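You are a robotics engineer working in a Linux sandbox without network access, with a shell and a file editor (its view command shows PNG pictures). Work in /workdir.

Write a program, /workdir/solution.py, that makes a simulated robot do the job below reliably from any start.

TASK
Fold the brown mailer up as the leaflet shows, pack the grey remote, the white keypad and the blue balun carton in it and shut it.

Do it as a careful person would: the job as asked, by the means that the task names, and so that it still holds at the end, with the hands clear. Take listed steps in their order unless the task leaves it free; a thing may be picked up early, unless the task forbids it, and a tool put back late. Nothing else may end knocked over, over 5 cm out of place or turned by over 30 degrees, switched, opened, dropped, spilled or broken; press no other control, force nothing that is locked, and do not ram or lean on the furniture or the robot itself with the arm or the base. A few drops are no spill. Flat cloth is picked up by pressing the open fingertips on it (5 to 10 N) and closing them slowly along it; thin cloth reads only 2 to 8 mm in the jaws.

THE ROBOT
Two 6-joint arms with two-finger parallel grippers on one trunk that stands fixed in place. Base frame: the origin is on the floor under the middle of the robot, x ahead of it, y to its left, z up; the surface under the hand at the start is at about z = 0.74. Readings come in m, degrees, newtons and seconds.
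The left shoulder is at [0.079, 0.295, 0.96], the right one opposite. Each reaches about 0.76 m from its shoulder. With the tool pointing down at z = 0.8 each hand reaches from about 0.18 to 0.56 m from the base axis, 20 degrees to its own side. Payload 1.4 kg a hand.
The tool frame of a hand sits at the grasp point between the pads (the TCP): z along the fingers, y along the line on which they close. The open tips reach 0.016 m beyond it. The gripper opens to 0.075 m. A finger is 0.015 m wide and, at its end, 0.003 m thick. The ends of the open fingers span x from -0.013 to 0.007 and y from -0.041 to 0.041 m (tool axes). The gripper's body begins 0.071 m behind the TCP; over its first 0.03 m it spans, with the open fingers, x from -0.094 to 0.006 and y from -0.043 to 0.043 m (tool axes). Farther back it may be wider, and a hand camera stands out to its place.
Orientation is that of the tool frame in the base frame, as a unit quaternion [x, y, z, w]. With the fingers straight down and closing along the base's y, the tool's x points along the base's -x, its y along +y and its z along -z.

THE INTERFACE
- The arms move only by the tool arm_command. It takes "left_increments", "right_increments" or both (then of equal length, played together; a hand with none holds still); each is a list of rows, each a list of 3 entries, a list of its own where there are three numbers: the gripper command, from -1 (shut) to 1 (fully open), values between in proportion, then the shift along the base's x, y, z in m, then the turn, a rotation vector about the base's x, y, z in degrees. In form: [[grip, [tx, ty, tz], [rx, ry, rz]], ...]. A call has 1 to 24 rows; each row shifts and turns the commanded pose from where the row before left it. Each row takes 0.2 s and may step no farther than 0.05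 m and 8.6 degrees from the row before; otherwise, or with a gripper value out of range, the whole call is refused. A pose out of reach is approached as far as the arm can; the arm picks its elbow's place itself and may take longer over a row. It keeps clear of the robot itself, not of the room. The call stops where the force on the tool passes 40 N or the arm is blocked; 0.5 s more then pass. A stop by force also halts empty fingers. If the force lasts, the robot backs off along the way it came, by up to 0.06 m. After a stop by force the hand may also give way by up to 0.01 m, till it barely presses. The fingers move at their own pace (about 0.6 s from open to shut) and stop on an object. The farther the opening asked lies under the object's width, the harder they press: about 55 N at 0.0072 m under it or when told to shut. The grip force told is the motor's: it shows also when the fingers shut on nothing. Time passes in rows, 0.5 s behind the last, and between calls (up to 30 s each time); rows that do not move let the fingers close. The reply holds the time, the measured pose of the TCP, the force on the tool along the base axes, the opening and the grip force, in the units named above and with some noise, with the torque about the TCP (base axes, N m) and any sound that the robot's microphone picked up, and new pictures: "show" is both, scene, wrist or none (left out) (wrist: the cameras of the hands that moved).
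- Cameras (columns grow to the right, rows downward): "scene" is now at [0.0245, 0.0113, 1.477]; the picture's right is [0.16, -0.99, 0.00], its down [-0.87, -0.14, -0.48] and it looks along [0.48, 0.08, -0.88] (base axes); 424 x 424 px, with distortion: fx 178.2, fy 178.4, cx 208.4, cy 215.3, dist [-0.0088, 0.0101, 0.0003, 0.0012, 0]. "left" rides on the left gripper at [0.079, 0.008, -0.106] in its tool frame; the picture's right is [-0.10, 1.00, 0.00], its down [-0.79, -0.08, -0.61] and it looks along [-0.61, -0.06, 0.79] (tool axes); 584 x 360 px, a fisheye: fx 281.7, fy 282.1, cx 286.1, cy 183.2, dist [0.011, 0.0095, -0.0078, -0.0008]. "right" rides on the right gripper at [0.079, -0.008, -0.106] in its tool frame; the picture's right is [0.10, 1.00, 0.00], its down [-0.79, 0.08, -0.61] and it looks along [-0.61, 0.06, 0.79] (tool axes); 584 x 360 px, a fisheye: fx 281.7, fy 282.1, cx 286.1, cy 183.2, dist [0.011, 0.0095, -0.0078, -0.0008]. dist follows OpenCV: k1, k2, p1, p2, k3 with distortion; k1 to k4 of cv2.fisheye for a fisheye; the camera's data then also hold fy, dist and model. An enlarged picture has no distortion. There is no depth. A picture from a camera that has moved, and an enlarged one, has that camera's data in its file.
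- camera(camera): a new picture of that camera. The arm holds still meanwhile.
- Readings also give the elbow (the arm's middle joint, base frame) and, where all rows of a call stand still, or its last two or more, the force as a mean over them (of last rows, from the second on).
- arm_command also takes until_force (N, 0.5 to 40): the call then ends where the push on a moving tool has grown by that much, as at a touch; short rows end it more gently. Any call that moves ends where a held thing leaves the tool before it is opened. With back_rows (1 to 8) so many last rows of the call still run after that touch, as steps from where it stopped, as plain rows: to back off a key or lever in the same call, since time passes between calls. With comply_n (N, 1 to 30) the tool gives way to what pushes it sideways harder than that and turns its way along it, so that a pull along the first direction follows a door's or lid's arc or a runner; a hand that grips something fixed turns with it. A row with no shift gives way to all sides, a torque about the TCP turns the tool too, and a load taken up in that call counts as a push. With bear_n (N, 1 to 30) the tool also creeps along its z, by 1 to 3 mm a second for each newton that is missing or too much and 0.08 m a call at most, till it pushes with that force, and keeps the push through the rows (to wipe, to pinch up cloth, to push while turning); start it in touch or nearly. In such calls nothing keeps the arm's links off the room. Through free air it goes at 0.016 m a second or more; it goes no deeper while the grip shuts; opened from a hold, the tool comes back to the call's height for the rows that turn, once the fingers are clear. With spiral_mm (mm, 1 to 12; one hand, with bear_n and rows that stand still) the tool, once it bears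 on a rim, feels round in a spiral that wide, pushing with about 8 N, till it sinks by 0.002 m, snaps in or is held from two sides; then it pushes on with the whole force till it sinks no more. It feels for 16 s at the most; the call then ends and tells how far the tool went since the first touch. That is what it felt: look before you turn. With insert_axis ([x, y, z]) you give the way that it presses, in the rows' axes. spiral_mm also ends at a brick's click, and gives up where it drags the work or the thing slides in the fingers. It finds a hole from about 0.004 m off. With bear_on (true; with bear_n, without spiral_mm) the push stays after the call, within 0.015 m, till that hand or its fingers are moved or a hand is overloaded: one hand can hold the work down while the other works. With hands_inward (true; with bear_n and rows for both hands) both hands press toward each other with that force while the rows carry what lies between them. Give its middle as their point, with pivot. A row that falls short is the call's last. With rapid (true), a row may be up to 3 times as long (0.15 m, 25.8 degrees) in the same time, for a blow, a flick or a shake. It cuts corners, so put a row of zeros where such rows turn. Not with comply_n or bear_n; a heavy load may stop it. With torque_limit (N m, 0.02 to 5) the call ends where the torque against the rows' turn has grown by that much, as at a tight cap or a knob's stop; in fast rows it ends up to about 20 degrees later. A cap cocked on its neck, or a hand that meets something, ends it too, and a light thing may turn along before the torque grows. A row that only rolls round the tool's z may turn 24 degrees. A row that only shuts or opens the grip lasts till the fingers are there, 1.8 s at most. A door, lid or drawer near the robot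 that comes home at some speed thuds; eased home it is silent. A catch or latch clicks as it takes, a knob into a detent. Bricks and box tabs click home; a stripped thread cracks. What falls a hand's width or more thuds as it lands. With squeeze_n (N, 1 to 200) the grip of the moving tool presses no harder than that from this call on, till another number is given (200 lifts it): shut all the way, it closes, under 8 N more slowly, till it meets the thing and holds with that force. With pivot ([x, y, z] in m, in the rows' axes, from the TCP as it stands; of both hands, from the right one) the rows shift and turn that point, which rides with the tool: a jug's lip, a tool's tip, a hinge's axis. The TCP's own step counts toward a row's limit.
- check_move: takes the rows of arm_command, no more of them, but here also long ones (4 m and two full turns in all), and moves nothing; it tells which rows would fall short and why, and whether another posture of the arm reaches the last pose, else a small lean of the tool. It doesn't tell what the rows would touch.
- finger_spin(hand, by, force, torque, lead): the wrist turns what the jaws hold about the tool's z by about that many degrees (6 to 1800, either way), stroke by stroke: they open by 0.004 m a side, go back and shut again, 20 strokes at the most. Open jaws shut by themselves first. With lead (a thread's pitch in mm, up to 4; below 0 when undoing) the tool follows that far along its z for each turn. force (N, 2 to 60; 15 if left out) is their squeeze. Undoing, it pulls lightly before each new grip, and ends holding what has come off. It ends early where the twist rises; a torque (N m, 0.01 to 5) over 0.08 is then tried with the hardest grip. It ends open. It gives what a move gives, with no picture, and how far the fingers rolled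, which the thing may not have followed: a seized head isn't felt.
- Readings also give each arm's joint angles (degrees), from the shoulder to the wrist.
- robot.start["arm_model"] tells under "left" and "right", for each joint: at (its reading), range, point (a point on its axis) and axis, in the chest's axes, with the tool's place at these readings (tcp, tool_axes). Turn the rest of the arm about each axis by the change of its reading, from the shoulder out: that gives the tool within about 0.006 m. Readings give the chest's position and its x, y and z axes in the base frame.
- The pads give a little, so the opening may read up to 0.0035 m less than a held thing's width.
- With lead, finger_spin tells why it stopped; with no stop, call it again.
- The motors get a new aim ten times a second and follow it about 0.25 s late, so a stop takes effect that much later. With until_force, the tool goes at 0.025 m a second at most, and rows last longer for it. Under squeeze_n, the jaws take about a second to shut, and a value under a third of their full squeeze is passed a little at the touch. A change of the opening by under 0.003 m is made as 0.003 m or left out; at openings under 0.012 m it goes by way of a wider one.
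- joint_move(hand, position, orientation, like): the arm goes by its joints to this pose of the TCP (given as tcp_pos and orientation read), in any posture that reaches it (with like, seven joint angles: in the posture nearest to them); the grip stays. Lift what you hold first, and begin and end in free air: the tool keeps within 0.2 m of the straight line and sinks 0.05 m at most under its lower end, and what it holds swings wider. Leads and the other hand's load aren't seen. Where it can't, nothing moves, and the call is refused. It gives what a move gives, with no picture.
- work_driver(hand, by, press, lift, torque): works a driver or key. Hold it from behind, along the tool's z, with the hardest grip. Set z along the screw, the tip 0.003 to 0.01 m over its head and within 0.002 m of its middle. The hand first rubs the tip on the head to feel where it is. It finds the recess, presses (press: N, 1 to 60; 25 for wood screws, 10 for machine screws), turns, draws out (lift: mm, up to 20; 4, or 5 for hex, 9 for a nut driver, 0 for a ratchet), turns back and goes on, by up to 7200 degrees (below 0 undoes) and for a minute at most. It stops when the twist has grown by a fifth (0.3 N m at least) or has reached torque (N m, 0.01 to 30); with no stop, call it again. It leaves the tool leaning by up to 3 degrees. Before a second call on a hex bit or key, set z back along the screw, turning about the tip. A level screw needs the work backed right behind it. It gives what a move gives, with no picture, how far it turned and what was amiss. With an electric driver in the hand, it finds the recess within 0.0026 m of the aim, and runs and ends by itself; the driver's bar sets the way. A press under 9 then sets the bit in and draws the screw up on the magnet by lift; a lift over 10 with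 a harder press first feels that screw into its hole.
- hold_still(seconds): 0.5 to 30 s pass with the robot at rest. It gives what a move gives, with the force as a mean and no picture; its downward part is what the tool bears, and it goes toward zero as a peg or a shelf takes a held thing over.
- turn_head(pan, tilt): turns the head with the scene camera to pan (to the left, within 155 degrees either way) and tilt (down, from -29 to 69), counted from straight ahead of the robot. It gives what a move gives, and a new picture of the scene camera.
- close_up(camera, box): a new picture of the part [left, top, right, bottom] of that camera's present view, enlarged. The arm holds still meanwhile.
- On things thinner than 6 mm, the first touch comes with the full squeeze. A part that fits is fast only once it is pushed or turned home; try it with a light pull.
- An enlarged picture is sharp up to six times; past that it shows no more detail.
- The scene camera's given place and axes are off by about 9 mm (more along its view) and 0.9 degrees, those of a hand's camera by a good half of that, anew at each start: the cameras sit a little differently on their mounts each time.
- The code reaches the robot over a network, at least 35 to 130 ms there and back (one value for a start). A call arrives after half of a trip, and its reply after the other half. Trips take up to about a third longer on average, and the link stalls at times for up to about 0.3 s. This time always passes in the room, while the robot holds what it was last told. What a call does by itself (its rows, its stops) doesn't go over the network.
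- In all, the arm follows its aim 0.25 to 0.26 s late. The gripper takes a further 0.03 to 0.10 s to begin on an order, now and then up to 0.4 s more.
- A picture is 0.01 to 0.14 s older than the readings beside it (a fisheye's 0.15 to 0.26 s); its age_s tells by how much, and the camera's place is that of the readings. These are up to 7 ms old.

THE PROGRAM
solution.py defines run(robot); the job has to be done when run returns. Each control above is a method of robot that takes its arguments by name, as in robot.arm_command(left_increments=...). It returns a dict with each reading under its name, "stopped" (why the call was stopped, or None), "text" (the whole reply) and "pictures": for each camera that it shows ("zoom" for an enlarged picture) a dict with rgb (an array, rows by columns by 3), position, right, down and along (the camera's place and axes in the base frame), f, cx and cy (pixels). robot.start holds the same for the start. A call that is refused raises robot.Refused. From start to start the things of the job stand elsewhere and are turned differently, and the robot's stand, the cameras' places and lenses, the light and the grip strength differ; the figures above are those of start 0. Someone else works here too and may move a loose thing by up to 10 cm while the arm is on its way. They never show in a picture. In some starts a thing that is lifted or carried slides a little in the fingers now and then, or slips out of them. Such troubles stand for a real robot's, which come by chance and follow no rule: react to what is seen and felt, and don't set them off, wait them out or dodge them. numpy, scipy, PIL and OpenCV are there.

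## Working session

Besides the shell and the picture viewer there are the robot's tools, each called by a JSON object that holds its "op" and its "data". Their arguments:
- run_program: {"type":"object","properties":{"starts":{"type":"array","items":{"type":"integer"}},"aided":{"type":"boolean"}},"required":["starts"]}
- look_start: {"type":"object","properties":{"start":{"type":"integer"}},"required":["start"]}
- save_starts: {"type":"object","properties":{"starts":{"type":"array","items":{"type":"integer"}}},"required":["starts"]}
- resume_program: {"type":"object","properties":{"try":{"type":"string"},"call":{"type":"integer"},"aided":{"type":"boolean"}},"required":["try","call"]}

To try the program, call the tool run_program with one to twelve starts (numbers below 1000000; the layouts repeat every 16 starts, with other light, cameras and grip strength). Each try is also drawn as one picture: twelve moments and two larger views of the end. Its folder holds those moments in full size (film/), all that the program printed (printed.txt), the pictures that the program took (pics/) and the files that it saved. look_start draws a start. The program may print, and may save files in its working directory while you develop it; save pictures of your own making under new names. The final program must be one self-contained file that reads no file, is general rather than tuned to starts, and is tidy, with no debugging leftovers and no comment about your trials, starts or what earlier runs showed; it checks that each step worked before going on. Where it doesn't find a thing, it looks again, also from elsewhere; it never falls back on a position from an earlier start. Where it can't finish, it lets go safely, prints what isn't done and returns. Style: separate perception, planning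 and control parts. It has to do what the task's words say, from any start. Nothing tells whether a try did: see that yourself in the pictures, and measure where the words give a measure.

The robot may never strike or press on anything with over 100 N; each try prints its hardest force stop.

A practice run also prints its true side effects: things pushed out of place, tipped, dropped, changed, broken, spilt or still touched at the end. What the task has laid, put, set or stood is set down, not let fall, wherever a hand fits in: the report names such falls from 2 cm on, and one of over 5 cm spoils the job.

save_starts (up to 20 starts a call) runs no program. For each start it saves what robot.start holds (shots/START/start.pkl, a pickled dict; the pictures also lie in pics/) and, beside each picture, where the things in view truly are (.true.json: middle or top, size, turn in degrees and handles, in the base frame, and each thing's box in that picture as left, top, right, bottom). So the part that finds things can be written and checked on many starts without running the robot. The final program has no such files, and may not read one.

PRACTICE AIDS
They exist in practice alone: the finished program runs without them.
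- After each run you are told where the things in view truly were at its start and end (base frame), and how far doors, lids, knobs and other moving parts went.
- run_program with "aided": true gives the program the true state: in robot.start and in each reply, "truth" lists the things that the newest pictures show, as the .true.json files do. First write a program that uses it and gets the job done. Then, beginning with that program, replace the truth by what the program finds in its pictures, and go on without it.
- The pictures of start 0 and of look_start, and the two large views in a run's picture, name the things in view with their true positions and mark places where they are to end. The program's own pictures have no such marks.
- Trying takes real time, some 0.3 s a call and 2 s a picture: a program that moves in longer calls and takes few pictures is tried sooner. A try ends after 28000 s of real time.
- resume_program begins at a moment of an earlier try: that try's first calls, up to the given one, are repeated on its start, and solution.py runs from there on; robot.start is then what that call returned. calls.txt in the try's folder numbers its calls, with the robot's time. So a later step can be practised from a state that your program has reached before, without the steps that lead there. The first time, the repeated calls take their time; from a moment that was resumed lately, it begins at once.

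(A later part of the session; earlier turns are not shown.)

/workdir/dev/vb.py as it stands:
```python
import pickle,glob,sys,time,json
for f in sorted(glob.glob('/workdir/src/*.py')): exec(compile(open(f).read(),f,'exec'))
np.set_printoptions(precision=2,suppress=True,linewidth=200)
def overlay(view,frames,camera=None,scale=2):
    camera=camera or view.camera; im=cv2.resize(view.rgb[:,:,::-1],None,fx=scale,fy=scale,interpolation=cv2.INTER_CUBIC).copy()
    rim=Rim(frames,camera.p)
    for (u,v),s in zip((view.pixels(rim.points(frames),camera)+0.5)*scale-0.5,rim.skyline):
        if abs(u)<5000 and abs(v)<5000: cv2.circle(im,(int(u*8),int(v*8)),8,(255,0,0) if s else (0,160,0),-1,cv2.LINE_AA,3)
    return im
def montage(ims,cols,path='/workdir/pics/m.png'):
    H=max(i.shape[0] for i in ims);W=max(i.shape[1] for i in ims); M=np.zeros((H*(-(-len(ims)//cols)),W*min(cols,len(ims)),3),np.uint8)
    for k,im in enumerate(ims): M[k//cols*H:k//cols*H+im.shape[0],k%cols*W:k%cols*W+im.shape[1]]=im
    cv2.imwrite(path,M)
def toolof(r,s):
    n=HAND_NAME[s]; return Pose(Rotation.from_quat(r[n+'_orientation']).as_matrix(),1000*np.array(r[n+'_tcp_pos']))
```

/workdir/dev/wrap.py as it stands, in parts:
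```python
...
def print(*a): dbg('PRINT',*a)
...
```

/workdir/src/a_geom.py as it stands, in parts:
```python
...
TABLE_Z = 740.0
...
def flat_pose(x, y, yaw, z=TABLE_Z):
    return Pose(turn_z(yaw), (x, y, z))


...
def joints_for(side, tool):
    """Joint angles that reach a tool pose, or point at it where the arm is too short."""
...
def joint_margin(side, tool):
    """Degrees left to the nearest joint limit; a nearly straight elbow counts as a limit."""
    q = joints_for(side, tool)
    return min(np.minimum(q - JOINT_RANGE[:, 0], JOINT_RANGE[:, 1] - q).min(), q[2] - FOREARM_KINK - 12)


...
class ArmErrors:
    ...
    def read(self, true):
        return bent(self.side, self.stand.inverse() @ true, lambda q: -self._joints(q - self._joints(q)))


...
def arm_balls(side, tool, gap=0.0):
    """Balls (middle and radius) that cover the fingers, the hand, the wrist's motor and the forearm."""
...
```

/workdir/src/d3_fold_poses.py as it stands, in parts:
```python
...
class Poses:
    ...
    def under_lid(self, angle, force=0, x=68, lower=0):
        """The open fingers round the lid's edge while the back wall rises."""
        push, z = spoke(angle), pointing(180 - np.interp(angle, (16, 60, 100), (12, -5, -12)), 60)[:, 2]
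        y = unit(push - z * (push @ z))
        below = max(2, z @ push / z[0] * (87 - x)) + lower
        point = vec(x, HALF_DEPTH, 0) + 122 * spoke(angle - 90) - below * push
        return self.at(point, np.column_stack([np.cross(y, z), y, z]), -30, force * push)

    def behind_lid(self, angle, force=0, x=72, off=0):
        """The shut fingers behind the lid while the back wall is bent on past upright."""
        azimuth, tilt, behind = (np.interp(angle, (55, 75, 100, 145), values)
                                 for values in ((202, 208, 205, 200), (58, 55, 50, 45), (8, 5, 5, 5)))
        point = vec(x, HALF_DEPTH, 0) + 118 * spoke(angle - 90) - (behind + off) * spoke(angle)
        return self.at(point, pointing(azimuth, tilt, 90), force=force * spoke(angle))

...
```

```bash
cd /workdir; for s in 64 65 66 67 68 70; do grep -h -A1 -e '> raise_back' -e '> fold_front' runs/094_start$s/log.txt | grep look | cut -c12-110; done; python3 dev/tr.py 094_start64 -1 394 402 floor 0 back lid wingL; python3 dev/tr.py 094_start66 -1 376 383 floor 0 back lid wingL
```

```text
  (444,5,-65) q0.93 err -1,-1,-0.4 front=75/74 back=5/4 fearR=2/-0?
  (451,4,-74) q0.85 err -0,-1,-0.1 back=51/47
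  (451,14,-65) q0.93 err -1,-1,0.0 front=72/72 back=16/16 fearR=0/-0? wingL=-8/0
  (452,17,-66) q0.83 err -2,-2,0.0 back=51/46
  (446,19,-66) q0.90 err -0,-1,-0.9 front=74/73 back=16/14 wingL=-8/0
  (448,20,-67) q0.89 err 1,-2,-0.1 back=49/46
  (453,15,-59) q0.93 err -0,-1,0.5 front=67/74 back=14/14 wingL=-9/0
  (453,15,-59) q0.93 err -1,-1,0.5 front=67/82 back=14/14 wingL=-10/0
  (453,15,-59) q0.93 err -1,-1,0.5 front=68/82 back=15/14 wingL=-12/0
  (453,15,-59) q0.93 err -1,-1,0.5 front=83/82 back=14/14 wingL=-14/0
  (455,16,-60) q0.92 err -1,-2,0.1 back=50/46
  (447,14,-67) q0.92 err -2,0,-0.3 front=74/74 back=16/14 wingL=-10/0
  (448,15,-68) q0.89 err -1,0,0.2 back=51/46
  (446,16,-62) q0.90 err -1,-1,-0.7 front=76/76 back=16/15 wingL=-9/0
  (448,18,-63) q0.88 err -1,-1,0.3 back=50/46
394 arm_ [217. 116.  78.] gap0 F [-1. -6. -2.] back?46 lid?1 wingL=11 box 453 -5 -75  
395 hold [217. 118.  80.] gap0 F [-2. -7. -2.] back?46 lid?1 wingL=11 box 453 -5 -75  
396 arm_ [217. 119.  80.] gap0 F [ -0. -13.   0.] back?46 lid?1 wingL=11 box 453 -5 -75  
397 hold [217. 119.  80.] gap0 F [  0. -12.  -0.] back?46 lid?1 wingL=11 box 453 -5 -75  
398 arm_ [218. 113.  77.] gap0 F [ -1. -10.  -1.] back?46 lid?1 wingL=11 box 453 -5 -75  
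399 arm_ [212. 109.  76.] gap0 F [-0. -7. -2.] back?46 lid?1 wingL=11 box 453 -5 -75  
400 arm_ [162. 113.  86.] gap0 F [  1. -13.  -1.] back?46 lid=1 wingL=11 box 453 -5 -75  
401 arm_ [ 78. -59.  81.] gap0 F [-2.  5. -3.] back=46 lid?1 wingL?11 box 453 -5 -75  
402 hold [ 74. -54.  79.] gap0 F [-1.  3. -1.] back?46 lid?1 wingL?11 box 453 -5 -75  
376 hold [189. 158.  67.] gap0 F [ -1. -11.   1.] back?44 lid?0 wingL=6 box 452 9 -69  
377 arm_ [186. 168.  61.] gap0 F [ -2. -12.  -1.] back?44 lid?0 wingL=6 box 452 9 -69  
378 hold [186. 169.  62.] gap0 F [ -2. -11.  -1.] back?44 lid?0 wingL=6 box 452 9 -69  
379 arm_ [191. 149.  73.] gap0 F [ -1. -12.  -1.] back?44 lid?0 wingL=6 box 452 9 -69  
380 arm_ [ 83. 125.  40.] gap0 F [ 12. -37.  -1.] back=50 lid=0 wingL=7 box 452 9 -69 row 6 (left hand): the force on th 
381 arm_ [ 92. 128.  39.] gap0 F [ 2. -5. -2.] back=45 lid=0 wingL=6 box 452 9 -69 tilt2 row 3 (left hand): the force on th 
382 arm_ [ 98. 131.  37.] gap0 F [-1.  4. -3.] back=46 lid=0 wingL=6 box 452 9 -69 row 3 (left hand): the force on th 
383 arm_ [104. 134.  32.] gap0 F [ 0.  0. -2.] back=46 lid=0 wingL=6 box 451 8 -69 row 3 (left hand): the force on th 
```

```bash
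cd /workdir; cat > dev/w13.py <<'E'
exec(open('/workdir/dev/vb.py').read()); np.set_printoptions(precision=0,suppress=True)
def low(s,T,g=0):
    b=arm_balls(s,T,g); return (b[10:,2]-b[10:,3]).min()-TABLE_Z
for yaw in (-74,-66,-58):
    P=Poses(-1,flat_pose(451,14,yaw),{})
    print(yaw,'behind',[(a,round(joint_margin(-1,P.behind_lid(a,x=190,off=10))),round(joint_margin(-1,P.behind_lid(a)))) for a in (45,55,65,75,90,105,120,145)])
    print('   under',[(a,round(joint_margin(-1,P.under_lid(a,x=170))),round(joint_margin(-1,P.under_lid(a)))) for a in (16,30,45,60,75,90,105,120)])
P=Poses(-1,flat_pose(451,14,-66),{})
for a in (45,75,105,145): print(a,joints_for(-1,P.behind_lid(a)),joints_for(-1,P.behind_lid(a,x=190)),low(-1,P.behind_lid(a)))
for a in (16,60,105): print(a,joints_for(-1,P.under_lid(a)),joints_for(-1,P.under_lid(a,x=170)),low(-1,P.under_lid(a),60))
E
python3 dev/w13.py; grep -A9 -e '-- front' runs/094_start64/log.txt | cut -c1-120
```

```text
-74 behind [(45, -13, -12), (55, -14, -12), (65, -17, -12), (75, -20, -12), (90, 2, 16), (105, 15, 30), (120, 26, 40), (145, 43, 44)]
   under [(16, 34, 41), (30, 32, 38), (45, 30, 35), (60, 29, 33), (75, 28, 32), (90, 28, 32), (105, 20, 32), (120, 5, 33)]
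-66 behind [(45, 7, 7), (55, 11, 21), (65, 10, 23), (75, 10, 24), (90, 22, 36), (105, 32, 39), (120, 40, 42), (145, 43, 46)]
   under [(16, 37, 45), (30, 35, 42), (45, 32, 39), (60, 30, 37), (75, 30, 37), (90, 29, 37), (105, 29, 37), (120, 24, 37)]
-58 behind [(45, 30, 31), (55, 30, 31), (65, 31, 32), (75, 30, 34), (90, 36, 37), (105, 39, 41), (120, 41, 45), (145, 39, 50)]
   under [(16, 42, 51), (30, 39, 48), (45, 36, 45), (60, 34, 42), (75, 34, 43), (90, 33, 43), (105, 33, 39), (120, 26, 30)]
45 [ 1. 77. 33. 65. 32.  5.] [-12.  71.  46.  78.  33. -18.] 81.97231193143284
75 [ 4. 62. 53. 64. 35.  0.] [ -9.  56.  65.  76.  37. -22.] 122.07816861618323
105 [ 9. 43. 86. 41. 41. 13.] [-6. 37. 96. 54. 41. -9.] 134.09895185146286
145 [ 16.  34. 112.  15.  48.  27.] [ -1.  26. 124.  27.  45.   5.] 97.91129336324786
16 [  3.  54.  93. -15.  47.  40.] [ -9.  47. 103.  -8.  39.  27.] 51.84366356969588
60 [  7.  35. 101.   6.  39. -17.] [ -6.  29. 108.  21.  32. -37.] 93.72873857980176
105 [ 15.  18. 127.  -4.  39. -52.] [ -4.  15. 126.  25.  31. -81.] 84.57416750941252
-- front #315
> press -1 back panel #315-322 t446 
  look #323  (441,5,-67) q0.94 err -2,-0,-0.6 
> peel 7 13 #323-332 t462 False
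> peel 4 13 #332-342 t482 True
> reach_under_front #342-350 t492 
> press -1 floor, clear of the front #350-358 t502 
  look #359  (442,6,-66) q0.89 err -1,-1,-0.6 front=11/21 back=5/4 fearR=8/0
> fold_front 0 #359-362 t519 
  look #364  (444,5,-65) q0.93 err -1,-1,-0.4 front=75/74 back=5/4 fearR=2/-0?
```

```bash
cd /workdir; grep -h -e 'look #' runs/094_start*/log.txt | awk '{print}' | grep -E 'err (-?[0-9]{2}|-?[5-9]),|,(-?[0-9]{2}|-?[5-9]),-?[0-9]+\.[0-9]|q0\.[0-6]' | cut -c1-150 | head -5; for s in 65 66 68 70; do echo $s; grep -E 'err (-?[0-9]{2}|-?[5-9]),|,(-?[0-9]{2}|-?[5-9]),-?[0-9]+\.[0-9]|q0\.[0-6]' runs/094_start$s/log.txt | grep look | cut -c7-14 | tr '\n' ' '; done
```

```text
  look #327  (407,-11,-92) q0.52 err -0,-2,0.6 back=79/88 fearR=101/92 outerL=90/90 topL=85/90 innerL=93/89
  look #506  (408,-18,-90) q0.65 err 1,12,0.0 lid=0/-16? wingL=58/59?
  look #515  (407,-16,-90) q0.74 err -1,12,0.3 lid=-2/-11? tuck=69/75? wingL=100/100?
  look #531  (391,-13,-92) q0.77 err 1,-15,0.1 front=78/88 back=74/88 lid=19/4 fearR=102/92 fearL=98/90 outerL=89/90 topL=85/88 innerL=93/92
  look #535  (393,-13,-92) q0.81 err -0,-13,-0.9 front=58/88? fearR=100/92
65
 #327  (  #506  (  #515  ( 66
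 #531  (  #535  (  #550  (  #551 FA  #748  ( 68
 #554  (  #555 FA 70
 #445  (  #446 FA  #628  ( 
```

```bash
cd /workdir; wc src/*.py; ls dev; ls runs | tail -10
```

```text
   232   1191   8694 src/a_geom.py
    83    476   3729 src/b_model.py
   190   1222  10043 src/c1_vision.py
    55    389   2963 src/c2_calibration.py
   114    741   6410 src/c3_table.py
   102    685   5732 src/c4_tracker.py
   121    661   6228 src/c5_eyes.py
   101    595   4819 src/d1_routes.py
   127    814   6189 src/d2_table_moves.py
   151   1302   9007 src/d3_fold_poses.py
   123    607   5664 src/e_control.py
   383   1989  19523 src/f_hands.py
   314   1097  12516 src/g_job.py
  2096  11769 101517 total
cal48.pkl
cal49.pkl
cal8.py
ck.py
dq-1.npy
dq1.npy
e1.py
e2.py
e3.py
e4.py
e5.py
e6.py
e7.py
exp.py
g1.py
kin.py
l.sh
lastdefs.py
lib0.py
lk.py
ll.sh
mk.sh
model0.py
mont.py
off.py
rec.py
s.py
s1.py
sub.py
t1.py
t10.py
t2.py
t3.py
t4.py
t5.py
t6.py
t7.py
t8.py
t9.py
tr.py
util.py
v1.py
v2.py
v3.py
v4.py
v5.py
v6.py
v7.py
v8.py
v9.py
vb.py
w1.py
w10.py
w11.py
w12.py
w13.py
w2.py
w3.py
w4.py
w5.py
w6.py
w7.py
w8.py
w9.py
wrap.py
x1.py
x2.py
x3.py
x4.py
x5.py
x6.py
x7.py
xh.py
xl.py
091_start22
091_start23
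092_start8
093_start8
094_start64
094_start65
094_start66
094_start67
094_start68
094_start70
```

```bash
cd /workdir; cat src/g_job.py
```

```text
# ---------------------------------------------------------------------------
# The job
# ---------------------------------------------------------------------------

class Unfinished(Exception):
    """A step failed again and again."""


PITCHES = (0, -15, 15, -30, 30)


class Job:
    def __init__(self, robot):
        self.arms = Arms(robot)
        self.eyes = Eyes(robot, self.arms)
        self.hands = Hands(self.arms, self.eyes)
        self.calibrated, self.reserved, self.gain = False, None, 1.7
        self.latched, self.packed = set(), []

    def steps(self):
        return [('find the mailer and the items', self.get_bearings),
                ('make room for the mailer', self.make_room),
                ('fold the front wall', self.fold_front),
                ('fold the back wall', self.fold_back),
                ('fold the ears', self.fold_ears),
                ('fold and lock the side walls', self.lock_sides),
                ('pack the items', self.pack),
                ("fold the lid's tuck and wings", self.fold_lid_flaps),
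                ('shut the mailer', self.shut)]

    def insist(self, what, done, act, look, tries=4):
        """Acts and looks until something is done. After a setback the hands let go and the eyes start afresh."""
        for attempt in range(tries):
            if done():
                return
            try:
                act(attempt)
                look()
            except Setback as setback:
                print(f'Setback, {what}: {setback}')
                self.hands.withdraw()
                try:
                    look()
                except Setback as setback:
                    print(f'Setback, {what}: {setback}')
        if not done():
            raise Unfinished(what)

    def insist_on_fold(self, name, least, act, loose, tries=4):
        what = ' '.join(name[::-1]) if False else str(name)
        self.insist(what, lambda: self.eyes.folds[name] >= least, act,
                    lambda: self.eyes.look({name: least + 10}, {}, loose={name: (-10, 110), **loose}), tries)

    def get_bearings(self):
        eyes, hands = self.eyes, self.hands

        def calibrate(attempt):
            hands.stand_aside()
            eyes.turn_head(*((0, 60), (12, 55), (-12, 55), (0, 60))[attempt])
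            eyes.find_blank()
            eyes.survey()
            self.arms.errors = eyes.calibrate(hands.look_round())
            for side in SIDES:
                self.arms.take_stock(side)
            eyes.survey()
            self.calibrated = True

        self.insist('calibration', lambda: self.calibrated and len(eyes.items) == len(ITEMS), calibrate, lambda: None)

    def allowed_cells(self, item, reserved):
        plan, taken = self.eyes.plan, np.zeros(self.eyes.free.shape, np.uint8)
        for other, place in self.eyes.items.items():
            if other != item:
                taken[plan.cells(place(footprint(other)))] = 1
        room = cv2.erode(self.eyes.free.astype(np.uint8), plan.disc(12)) > cv2.dilate(taken, plan.disc(28))
        return room & ~reserved

    def nearer_first(self, item):
        return sorted(SIDES, key=lambda s: norm(self.eyes.items[item].p - shoulder(s)))

    def packing_side(self, item):
        sides = self.nearer_first(item) if item in self.eyes.items else []
        return next((s for s in sides if best_grip(self.hands.room(s), self.eyes.items[item])), None)

    def is_stowed(self, item):
        if self.packing_side(item) is None:
            return False
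        return not self.reserved[self.eyes.plan.cells(self.eyes.items[item](footprint(item, -6)))].any()

    def stow(self, item):
        """Brings an item a step nearer to a place out of the mailer's way where a hand can take it from straight above."""
        eyes, hands = self.eyes, self.hands
        if item not in eyes.items:
            raise Setback(f'the {item} is not to be seen')
        place, rooms = eyes.items[item], {s: hands.room(s) for s in SIDES}
        grips = {s: best_grip(rooms[s], place, PITCHES) for s in self.nearer_first(item)}
        takers = [s for s in grips if grips[s]]
        if not takers:
            side, top = next(iter(grips)), place.p + ITEM_HEIGHT * UP
            pull = unit((vec(400, -250 * side, 0) - top) * (1, 1, 0))
            return hands.slide({side: pressing_path(side, [top + t * pull for t in (-8, 30, 70)])[0]})
        options = [(s, s, self.reserved, place.p[:2]) for s in takers]
        options += [(s, -s, np.zeros_like(self.reserved), vec(400, 0)) for s in takers]
        for side, retaker, reserved, near in options:
            goal = stowing_place([rooms[side], rooms[retaker]], grips[side], item, eyes.plan, self.allowed_cells(item, reserved), near)
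            if goal:
                hands.take(side, item, PITCHES)
                held = hands.load[3]
                hands.put_down(goal if np.trace(held.R.T @ grips[side].R) > 1 else goal @ Pose(turn_z(180)))
                return hands.stand_aside()
        raise Setback(f'there is no place for the {item}')

    def make_room(self):
        eyes, hands = self.eyes, self.hands

        def survey():
            hands.stand_aside()
            eyes.find_blank()
            eyes.survey()
            self.reserved = work_area(eyes.plan, eyes.place)

        def drag(_):
            shift, swing = drag_stroke(eyes.place)
            before = eyes.place
            hands.slide(drag_paths(before, shift, swing, self.gain))
            eyes.find_blank()
            asked = np.r_[shift, 1.5 * swing]
            went = np.r_[eyes.place(BLANK_MIDDLE) - before(BLANK_MIDDLE), 1.5 * wrap(eyes.place.yaw - before.yaw)]
            if norm(asked) > 25:
                self.gain = np.clip(self.gain / np.clip(went @ asked / (asked @ asked), 0.75, 1.5), 1.0, 2.2)

        self.reserved = work_area(eyes.plan, eyes.place)
        for item in sorted(ITEMS, key=lambda item: norm(eyes.items[item].p - WALLS_PLACE.p), reverse=True):
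            self.insist(f'the {item} out of the way', lambda: self.is_stowed(item), lambda _: self.stow(item), survey, tries=6)
        self.insist('the blank in the middle', lambda: blank_is_placed(eyes.place), drag, lambda: None, tries=14)

    def fold_front(self):
        eyes, hands = self.eyes, self.hands

        def act(attempt):
            start = eyes.folds['front']
            if start > 25:
                hands.press(-1, 'floor, clear of the front')
                hands.reach_round_front(start)
            else:
                hands.press(-1, 'back panel')
                if eyes.folds['back'] < 8:
                    eyes.look()
                    if not any(hands.peel(tilt, force) for tilt, force in ((7, 13), (4, 13), (7, 15))):
                        raise Setback('the front edge slipped off the finger')
                hands.reach_under_front()
                hands.press(-1, 'floor, clear of the front')
                eyes.look({'back': 14, 'front': 5}, loose={'back': (0, 30)})
            hands.fold_front(start)
            hands.rest(1)

        self.insist_on_fold('front', 70, act, {'back': (0, 30)}, tries=5)
        hands.rest(-1)

    def fold_back(self):
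        eyes, hands = self.eyes, self.hands

        def lift(_):
            hands.press(1, 'floor, clear of the lid')
            eyes.look()
            hands.raise_back()
            hands.rest(-1)

        def bend(_):
            hands.press(1, 'side flap')
            eyes.look()
            hands.fold_back()
            hands.rest(-1)

        self.insist_on_fold('back', 38, lift, {})
        self.insist_on_fold('back', 74, bend, {'lid': (-10, 30), 'front': (50, 100)})
        hands.rest(1)

    def hold_wall(self, side, place=None):
        """Has a hand pinch the front wall, and the mailer stand at place."""
        eyes, hands = self.eyes, self.hands
        if hands.holds[side] != 'front wall':
            if hands.holds[-side]:
                hands.rest(-side)
                eyes.look(loose={'front': (50, 100)})
            hands.release(side)
            hands.pinch_wall(side)
            eyes.folds['front'] = 89.0
            if place:
                hands.shift_mailer(side, place)
            eyes.look()

    def fold_ears(self):
        for side in SIDES:
            for wall in ('back', 'front'):
                def act(_):
                    self.hold_wall(-side, SIDES_PLACE)
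                    self.hands.fold_ear(side, wall)
                    self.hands.rest(side)

                self.insist_on_fold((wall + ' ear', side), 72, act, {'back': (55, 100)})

    def lock_sides(self):
        eyes, hands = self.eyes, self.hands
        for side in (-1, 1):
            outer, top, inner = ((name, side) for name in ('outer', 'top', 'inner'))
            rolled = {outer: 90.0, top: 87.0, inner: 93.0}

            def straighten(attempt):
                self.hold_wall(-side, SIDES_PLACE)
                hands.straighten_back(side, 97 + 2 * attempt)
                hands.rest(side)

            def lift(_):
                self.hold_wall(-side, SIDES_PLACE)
                hands.raise_side(side)
                hands.rest(side)

            def roll(_):
                self.hold_wall(-side, SIDES_PLACE)
                if hands.roll_side(side):
                    self.latched.add(side)
                hands.rest(side)

            def look():
                eyes.look(rolled, {outer: 50, top: 20, inner: 30})
                if eyes.folds[inner] < 75:
                    self.latched.discard(side)
                    eyes.look(loose={outer: (0, 100), top: (0, 90), inner: (0, 100)})

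            self.insist_on_fold('back', 77, straighten, {})
            self.insist('outer', lambda: eyes.folds[outer] > 30, lift, lambda: eyes.look({outer: 45}, {}, loose={outer: (0, 100)}))
            self.insist('inner', lambda: side in self.latched, roll, look)
            eyes.settle_folds({**rolled, ('front ear', side): 90.0, ('back ear', side): 90.0})
        eyes.settle_folds({'front': 89.0, 'back': 90.0})

    def pack(self):
        eyes, hands = self.eyes, self.hands

        def place_mailer(_):
            side = next((s for s in SIDES if hands.holds[s]), -1)
            self.hold_wall(side)
            hands.shift_mailer(side, goal)
            hands.rest(side)

        def look():
            hands.stand_aside()
            eyes.look()
            eyes.find_items([item for item in ITEMS if item not in self.packed])

        goal = packing_place(eyes.plan.xy[eyes.free[:, eyes.plan.cells(vec(0, 0))[1]].argmax(), 0, 0])
        self.insist('mailer placed', lambda: not any(hands.holds.values()) and norm(eyes.place.p - goal.p) < 12, place_mailer, look)
        for level, item in enumerate(ITEMS):
            def act(_):
                side = self.packing_side(item)
                if side is None:
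                    return self.stow(item)
                hands.take(side, item)
                hands.put_in(level)
                self.packed.append(item)
                hands.rest(side)

            self.insist(f'the {item} packed', lambda: item in self.packed, act, look, tries=7)

    def fold_lid_flaps(self):
        eyes, hands = self.eyes, self.hands

        def fold_tuck(_):
            hands.pinch_lid(-1)
            eyes.look()
            hands.fold_tuck(1)
            hands.rest(1)
            hands.rest(-1)

        self.insist_on_fold('tuck', 60, fold_tuck, {'lid': (-15, 30)})
        for side in (-1, 1):
            def fold_wing(_):
                self.hold_wall(-side)
                hands.fold_wing(side)
                hands.rest(side)

            self.insist_on_fold(('wing', side), 80, fold_wing, {'lid': (-15, 30)})
        hands.rest(-1)

    def shut(self):
        eyes, hands = self.eyes, self.hands

        def break_lid(_):
            eyes.look()
            hands.break_lid(1)
            hands.rest(1)

        def act(_):
            hands.shut(1)
            hands.rest(-1)
            hands.rest(1)

        self.insist_on_fold('lid', 20, break_lid, {})
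        self.insist('shut', lambda: eyes.folds['lid'] > 85, act, eyes.look_at_lid)


def run(robot):
    job = Job(robot)
    steps = job.steps()
    try:
        while steps:
            steps[0][1]()
            steps.pop(0)
        print('The mailer is folded, packed and shut.')
    except (Unfinished, Setback, robot.Refused) as trouble:
        job.hands.withdraw()
        print(f'Stopped at: {trouble}. Not done: ' + '; '.join(name for name, _ in steps) + '.')
```

```bash
cd /workdir; cat src/f_hands.py
```

```text
class Hands:
    """The single moves of the job. Each goes by what the eyes last saw."""

    def __init__(self, arms, eyes):
        self.arms, self.eyes = arms, eyes
        self.holds = dict.fromkeys(SIDES)
        self.load = None

    def poses(self, side):
        return Poses(side, self.eyes.place, self.eyes.folds)

    def room(self, side, gap=OPEN):
        other = arm_balls(-side, self.arms.tool(-side), self.arms.gap(-side))
        return Room(side, gap, self.eyes.obstacles(), other)

    def go(self, side, opening, pose, settle=True):
        """Takes a free hand round whatever is in its way to a pose."""
        self.arms.move(side, opening, *self.room(side, opening).route(self.arms.aim[side], pose))
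        if settle:
            self.arms.settle(side)

    def rest(self, side):
        if norm(self.arms.aim[side].p - rest_pose(side).p) > 30:
            self.release(side)
            self.go(side, self.arms.opening[side], rest_pose(side), settle=False)

    def stand_aside(self):
        self.arms.move_both({s: [aside_pose(s)] for s in SIDES})

    def release(self, side):
        """Ends a hold on the mailer."""
        hold, self.holds[side] = self.holds[side], None
        if hold == 'lid':
            self.arms.follow(side, 40)
            self.arms.shift(side, -105 * self.arms.aim[side].R[:, 2], speed=100)
        elif hold == 'front wall':
            self.arms.follow(side, 36)
            self.arms.shift(side, 75 * UP, speed=100)
        elif hold:
            self.arms.shift(side, (HOLDS[hold][1] + 5) * UP, speed=FAST)
            self.arms.take_stock(side)

    def withdraw(self):
        """After a setback: puts down what is held and takes both hands off the work."""
        def free(side):
            if self.load and self.load[0] == side:
                self.put_down(self.load[2])
            elif not self.holds[side] and self.room(side, self.arms.gap(side)).clearance(self.arms.tool(side)) < 20:
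                self.arms.shift(side, -50 * self.arms.aim[side].R[:, 2] + 15 * UP)
            self.rest(side)

        for side in sorted(SIDES, key=lambda s: bool(self.holds[s])):
            for _ in range(3):
                try:
                    free(side)
                    break
                except Setback:
                    self.load = None

    # The flat blank

    def look_round(self):
        """Both hands look at the blank from several sides. Gives the sightings."""
        sightings = []
        for side in SIDES:
            for pose in viewpoints(self.room(side), self.eyes.mounts[side], self.eyes.place((0, 50, 0)), 6):
                self.go(side, OPEN, pose, settle=False)
                view = self.eyes.hand_view(side)
                sightings.append((side, self.arms.read_tool(side), view))
            self.go(side, OPEN, aside_pose(side), settle=False)
        return sightings

    def slide(self, paths):
        """Presses shut fingers lightly on something flat and draws it along."""
        arms = self.arms
        for side, path in paths.items():
            self.go(side, 0, path[0].shifted(45 * UP))
            arms.move(side, path[0].shifted(18 * UP))
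        for side in paths:
            if not arms.touch(side, 35):
                raise Setback('the fingers met nothing to press on')
        paths = {s: [pose.shifted(arms.tool(s).p - path[0].p) for pose in path] for s, path in paths.items()}
        arms.move_both({s: [arms.aim[s]] * 2 for s in paths}, bear_n=4)
        arms.move_both({s: path[1:] for s, path in paths.items()}, 80, bear_n=4)
        lag = {s: (path[-1].p - arms.tool(s).p) * (1, 1, 0) for s, path in paths.items()}
        arms.move_both({s: [arms.aim[s].shifted(lag[s])] for s in paths}, 80, bear_n=4)
        eased = {s: arms.aim[s].shifted(5 * UP + (arms.tool(s).p - arms.aim[s].p) * (0.7, 0.7, 0)) for s in paths}
        arms.move_both({s: [eased[s], eased[s].shifted(55 * UP), rest_pose(s)] for s in paths})
        for side in paths:
            arms.take_stock(side)

    # The items

    def take(self, side, item, pitches=(0,)):
        """Grips an item across its width and lifts it a little."""
        arms, eyes = self.arms, self.eyes

        def come_over():
            grip = best_grip(self.room(side), eyes.items[item], pitches) if item in eyes.items else None
            if grip is None:
                raise Setback(f'the {item} is not where the hand can take it')
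            self.go(side, OPEN, (eyes.items[item] @ grip).shifted(85 * UP), settle=False)
            return grip

        come_over()
        expected = eyes.items[item]
        if not eyes.item_below(side, item):
            self.rest(side)
            eyes.find_items([item])
        grip = come_over()
        place = eyes.items[item]
        if norm(place.p - expected.p) > 25:
            eyes.item_below(side, item)
            grip, place = come_over(), eyes.items[item]
        arms.move(side, (place @ grip).shifted(22 * UP))
        arms.settle(side)
        arms.touch(side, 36)
        height = arms.tool(side).p[2] - (place @ grip).p[2]
        if height > 5:
            raise Setback(f'a finger came down on something beside the {item}')
        arms.follow(side, (place @ grip).shifted((height + 3.5) * UP))
        arms.follow(side, 0, squeeze_n=25)
        if not -6 < arms.gap(side) - ITEMS[item][1] < 3:
            arms.follow(side, OPEN, squeeze_n=200)
            raise Setback(f'the jaws did not shut across the {item}')
        self.load = (side, item, eyes.items.pop(item), grip)
        self.carry((place @ grip).shifted(32 * UP), speed=100)

    def carry(self, *path, speed=150, **options):
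        side, item = self.load[:2]
        try:
            ended = self.arms.move(side, *path, speed=speed, holding=True, **options)
            if self.arms.gap(side) < ITEMS[item][1] - 8:
                raise Setback(f'the {item} has slipped out of the fingers')
            return ended
        except Setback:
            if self.arms.gap(side) < ITEMS[item][1] - 8:
                self.load = None
                self.arms.follow(side, 30, squeeze_n=200)
            raise

    def put_down(self, place):
        side, item, _, grip = self.load
        self.carry((place @ grip).shifted(32 * UP))
        self.carry((place @ grip).shifted(10 * UP), speed=SLOW)
        self.carry((place @ grip).shifted(-6 * UP), speed=CREEP, until_force=7)
        self.load = None
        self.arms.follow(side, min(OPEN, ITEMS[item][1] + 18), squeeze_n=200)
        self.arms.shift(side, 60 * UP, speed=FAST)
        self.eyes.items[item] = place

    def put_in(self, level):
        """Lays the held item on the pile in the mailer."""
        side, item = self.load[:2]
        arms, poses = self.arms, self.poses(side)
        beside, height = poses.packing(62, 300, -20), 27 + level * ITEM_HEIGHT
        self.carry(Pose(arms.aim[side].R, beside.p), beside, poses.packing(112, 195, -15), poses.packing(112, 0, -15))
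        arms.settle(side)
        self.carry(poses.packing(100), speed=SLOW)
        self.carry(poses.packing(height), speed=CREEP, until_force=10)
        way_out = [poses.packing(80), poses.packing(108, 0, -15), poses.packing(112, 195, -15), poses.packing(112, 300, -30)]
        if arms.tool(side).p[2] - poses.packing(height).p[2] > 8:
            self.carry(*way_out[1:])
            raise Setback(f'something is in the way of the {item}')
        self.load = None
        arms.follow(side, arms.gap(side) + 8, squeeze_n=200)
        arms.move(side, *way_out, speed=150)

    # Holding the mailer

    def press(self, side, hold):
        """Presses the card to the table with the shut fingers and leaves them pressing."""
        if self.holds[side] == hold:
            return
        self.release(side)
        arms, poses = self.arms, self.poses(side)
        spot, over, R, force = HOLDS[hold]
        self.go(side, 0, poses.at(vec(*spot, over), R), settle=False)
        arms.move(side, poses.at(vec(*spot, 25), R))
        arms.settle(side, 3, tries=1)
        self.holds[side] = hold
        if not arms.touch(side, 45):
            raise Setback('the fingers met nothing to press on')
        touched = poses.where(arms.tool(side))
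        arms.follow(side, *(poses.at(touched, R, force=-share * force * UP) for share in (0.5, 1)), speed=30)
        arms.follow(side, arms.aim[side], arms.aim[side], bear_n=(3 - force) * R[2, 2], bear_on=True)

    def _pinch(self, side, hold):
        self.holds[side] = hold
        self.arms.follow(side, 0)
        if not 0.7 < self.arms.gap(side) < 4.5:
            raise Setback(f'the jaws did not shut on the {hold} alone')

    def pinch_wall(self, side):
        poses, angle = self.poses(side), self.eyes.folds['front']
        self.go(side, 36, poses.front_wall(angle, 70))
        self.arms.follow(side, poses.front_wall(angle))
        self._pinch(side, 'front wall')
        self.arms.follow(side, poses.front_wall())

    def shift_mailer(self, side, place):
        """Slides the mailer by its pinched front wall."""
        goal = Poses(side, place, self.eyes.folds)
        self.arms.follow(side, goal.front_wall(rise=3), goal.front_wall(), speed=70)
        self.eyes.place = place

    def pinch_lid(self, side):
        poses = self.poses(side)
        self.go(side, *poses.lid_edge(70, 36, 20, 40, 73, out=105))
        self.arms.follow(side, poses.lid_edge(70, 36, 20, 40, 73)[1])
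        self._pinch(side, 'lid')

    # Folding. Card springs back, so each crease is bent well past its angle and kept there for a while.

    def peel(self, tilt, force):
        """With the back panel held, pushes a finger against the front edge and lifts it by friction alone.
        That leaves a slight fold in the back crease, so that fingers fit under either end."""
        arms, poses = self.arms, self.poses(1)
        self.go(1, OPEN, poses.peel(vec(45, -134, 50), tilt))
        arms.move(1, poses.peel(vec(45, -134, 14), tilt))
        arms.touch(1, 32)
        down = poses.where(arms.tool(1), OPEN / 2)
        arms.follow(1, poses.peel(down, tilt, -4 * UP), poses.peel(down + (0, 18, 0), tilt, (0, 3, -4)), speed=CREEP)
        edge = np.minimum(poses.where(arms.tool(1), OPEN / 2), (np.inf, np.inf, down[2]))
        path, crease = [poses.peel(edge, tilt, (0, force, -4))] * 2, edge + (0, 179.5, 0)
        for angle in (2, 5, 10, 16, 24, 32, 44):
            outward = spoke(90 - angle)
            path.append(poses.peel(crease + 179.5 * outward, tilt, UP - force * outward))
        arms.follow(1, *path)
        lifted = (poses.where(arms.tool(1), OPEN / 2) - crease) @ outward > 169.5
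        if lifted:
            arms.wait(6)
        arms.shift(1, poses.place.R @ (0, -50, 20), speed=FAST)
        return lifted

    def reach_under_front(self):
        poses = self.poses(1)
        gap, under = poses.front(0, 32, rise=14, x=62)
        before = under.shifted(poses.place.R @ (9.8, -36.7, 0))
        self.go(1, gap, before.shifted(50 * UP))
        self.arms.move(1, before)
        self.arms.follow(1, under)
        self.arms.touch(1, 30)

    def reach_round_front(self, angle):
        poses = self.poses(1)
        self.go(1, *poses.front(angle, 90, rise=20))
        self.arms.follow(1, poses.front(angle, 85)[1], poses.front(angle)[1])

    def fold_front(self, start):
        poses, path = self.poses(1), []
        for angle, radius in ((10, 33), (25, 38), (45, 44), (70, 47), (90, 47), (110, 47), (130, 47), (145, 47)):
            path += poses.front(angle, radius, 5) if angle > start else ()
        self.arms.follow(1, *path, speed=45)
        self.arms.wait(10)
        way_out = [poses.front(angle) for angle in (120, 95, 70)] + [poses.front(67, 85), poses.front(67, 85, rise=50)]
        self.arms.follow(1, *(pose for _, pose in way_out), speed=100)

    def raise_back(self):
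        poses, start = self.poses(-1), max(16, self.eyes.folds['back'])
        self.go(-1, 60, poses.under_lid(start, x=165, lower=18).shifted(60 * UP))
        self.arms.follow(-1, poses.under_lid(start, x=165, lower=18), speed=100)
        self.arms.follow(-1, poses.under_lid(start, x=110, lower=18), poses.under_lid(start, 1))
        self.arms.follow(-1, *(poses.under_lid(angle, 2.5) for angle in (30, 45, 60, 75, 92) if angle > start), speed=70)
        self.arms.wait(8)
        self.arms.follow(-1, *(poses.under_lid(angle) for angle in (75, 60, 45)), poses.under_lid(45, x=180), speed=100)

    def fold_back(self):
        poses, start = self.poses(-1), self.eyes.folds['back'] - 3
        self.go(-1, 0, poses.behind_lid(start, x=190, off=10))
        self.arms.follow(-1, poses.behind_lid(start, off=10), speed=100)
        self.arms.follow(-1, *(poses.behind_lid(angle, 2.5) for angle in (60, 75, 90, 105, 120, 135, 145) if angle > start), speed=70)
        self.arms.wait(10)
        self.arms.follow(-1, *(poses.behind_lid(angle) for angle in (125, 105, 85, 75)), poses.behind_lid(75, x=190), speed=100)

    def straighten_back(self, side, angle):
        poses, start = self.poses(side), min(70, self.eyes.folds['back'])
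        self.go(side, 0, poses.behind_wing(start, x=200, off=20))
        self.arms.follow(side, poses.behind_wing(start, off=20), speed=100)
        self.arms.follow(side, poses.behind_wing(80, 1), poses.behind_wing(angle, 1))
        self.arms.wait(8)
        self.arms.follow(side, poses.behind_wing(72, off=15), poses.behind_wing(72, x=200, off=15), speed=100)

    def fold_ear(self, side, wall):
        arms, poses = self.arms, self.poses(side)
        if wall == 'back':
            self.go(side, 0, poses.ear(wall, -15, radius=85))
        else:
            self.go(side, 0, poses.ear(wall, -10, off=12).shifted(70 * UP))
        arms.follow(side, poses.ear(wall, -10, off=12), speed=120)
        arms.follow(side, *(poses.ear(wall, angle, 2.5) for angle in (*range(15, 121, 15), 133, 148)), speed=70)
        arms.wait(10)
        clear = poses.ear(wall, 60, radius=80)
        arms.follow(side, *(poses.ear(wall, angle) for angle in (120, 95, 75, 60)), clear, clear.shifted(60 * UP), speed=100)

    def raise_side(self, side):
        """The holding hand tips the mailer, so that a finger fits under the side flap and can lift it."""
        arms, poses, held = self.arms, self.poses(side), self.arms.aim[-side]
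        self.go(side, 0, poses.flap(270, 70), settle=False)
        arms.follow(-side, self.poses(-side).tipped(7) @ poses.place.inverse() @ held)
        arms.move(side, poses.flap(262, 14))
        arms.settle(side)
        arms.follow(side, poses.flap(255, 6), poses.flap(190, 6))
        arms.move_both({-side: [held], side: [poses.flap(155, 6)]}, SLOW)
        arms.follow(side, *(poses.outer_wall(angle) for angle in (15, 30, 45, 60, 77, 92)))
        arms.wait(5)
        arms.follow(side, poses.outer_wall(70, 0), poses.outer_wall(50, 0), poses.flap(200, 45, 45), poses.flap(270, 35, 45), speed=100)

    def roll_side(self, side):
        """Rolls the side flap over the ears and pushes its tabs into the floor. True where they were heard to click."""
        arms, poses, clicks = self.arms, self.poses(side), self.arms.clicks
        self.go(side, *poses.roll(235, 80, 45, 69, 20))
        for step in ROLL_PATH:
            arms.follow(side, *poses.roll(*step, force=(-2, 0, 0) if step[0] < 60 else None), speed=50)
        for push in (18, 24, 28):
            arms.follow(side, 0)
            arms.wait(1)
            arms.follow(side, *poses.roll(90, 22, 0, 16, 44, (5, 0, 0)))
            for z, down in ((16, 0), (13, 5), (13, 12), (13, push)):
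                arms.follow(side, poses.roll(90, z, 0, 16, 46, (5, 0, -down))[1], speed=15)
            arms.wait(2)
            if arms.clicks > clicks:
                break
            arms.follow(side, *poses.roll(89, 21, 0, 12, 40))
        arms.follow(side, *poses.roll(85, 30, 0, 24, 46))
        arms.shift(side, -75 * arms.aim[side].R[:, 2])
        return arms.clicks > clicks

    def fold_tuck(self, side):
        """The stiff crease bends the wrist aside, so the finger's lag sets how hard it leans into the next step."""
        arms, poses, held = self.arms, self.poses(side), self.arms.aim[-side]
        self.go(side, *poses.lid_edge(25, 157, -27, 56, 60, out=90))
        arms.follow(side, poses.lid_edge(25, 157, -27, 56, 50)[1], poses.lid_edge(25, 157, -8, 56, 50)[1])
        angle, force = -5.0, 8.0
        for _ in range(16):
            goal = min(angle + 18, 122)
            gap, pose = poses.tuck(goal, force)
            brace = leaning(-side, held, -poses.lid.R[:, 2] * force * max(cos(goal), 0), held.inverse()(pose(FINGERTIP)))
            arms.move_both({side: [gap, pose], -side: [brace]}, SLOW)
            _, along, inward = poses.where(arms.tool(side), gap / 2, poses.lid)
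            angle = atan2(inward, along - 123.4 - LID_LENGTH)
            force = np.clip(force + 0.2 * (goal - angle), 3, 16)
            if angle > 117:
                break
        arms.wait(5)
        way_out = [poses.lid_edge(25, 112, 48, 56, 50), poses.lid_edge(25, 140, 48, 56, 50), poses.lid_edge(25, 140, 48, 56, 60, out=90)]
        arms.move_both({side: [pose for _, pose in way_out], -side: [held]}, SLOW)

    def fold_wing(self, side):
        arms, poses, held = self.arms, self.poses(side), self.arms.aim[-side]
        self.go(side, 0, poses.wing(-15, radius=90))
        arms.follow(side, poses.wing(-10, off=12), speed=120)
        arms.follow(side, *(poses.wing(angle, 3.5) for angle in range(15, 121, 15)), speed=80)
        arms.move_both({side: [poses.wing(angle, force) for angle, force in ((135, 4), (150, 5), (165, 6), (175, 6))],
                        -side: [leaning(-side, held, -3 * poses.place.R[:, 1])]}, SLOW)
        arms.wait(4)
        arms.move_both({side: [poses.wing(angle) for angle in (150, 120, 95, 75, 60)] + [poses.wing(60, radius=85)], -side: [held]}, 100)

    def break_lid(self, side):
        arms, poses = self.arms, self.poses(side)
        self.go(side, *poses.lid_corner(0, gap=38, rise=50, behind=-40, to_front=15))
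        arms.follow(side, poses.lid_corner(0, gap=38, rise=35, behind=12, to_front=0)[1])
        arms.settle(side)
        arms.follow(side, poses.lid_corner(0, gap=38, rise=2, behind=12)[1], *poses.lid_corner(0, behind=1))
        arms.follow(side, *(poses.lid_corner(*step)[1] for step in ((3, 8, 2), (8, 12, 2), (16, 12), (24, 11), (32, 9), (40, 8), (50, 7))), speed=40)
        arms.wait(6)
        arms.follow(side, *poses.lid_corner(35, gap=30), *poses.lid_corner(20, gap=40, rise=5), poses.lid_corner(20, gap=40, rise=35)[1])

    def shut(self, side):
        arms, lid, tuck = self.arms, self.poses(side), self.poses(-side)
        start, bent_to = self.eyes.folds['lid'], self.eyes.folds['tuck']
        self.go(side, 0, lid.on_lid(start, along=130, off=25))
        arms.follow(side, lid.on_lid(start, off=12))
        arms.follow(side, lid.on_lid(start + 5, 2, 3), lid.on_lid(45, 5, 4), speed=40)
        self.go(-side, 0, tuck.on_tuck(45, bent_to, off=40))
        for a, b, force in ((45, bent_to, 2), (45, bent_to / 2 + 59, 4), (45, 118, 7), (52, 118, 7), (58, 118, 7), (64, 118, 7)):
            arms.move_both({side: [lid.on_lid(a, 8, 2)], -side: [tuck.on_tuck(a, b, force)]}, 40)
        arms.follow(-side, tuck.on_tuck(64, 95), tuck.on_tuck(64, 95, off=40).shifted(20 * UP))
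        arms.follow(side, *(lid.on_lid(*step) for step in ((72, 11), (80, 12), (86, 13), (90, 15), (90, 24))), speed=30)
        arms.wait(10)
        arms.shift(side, 70 * UP)
```

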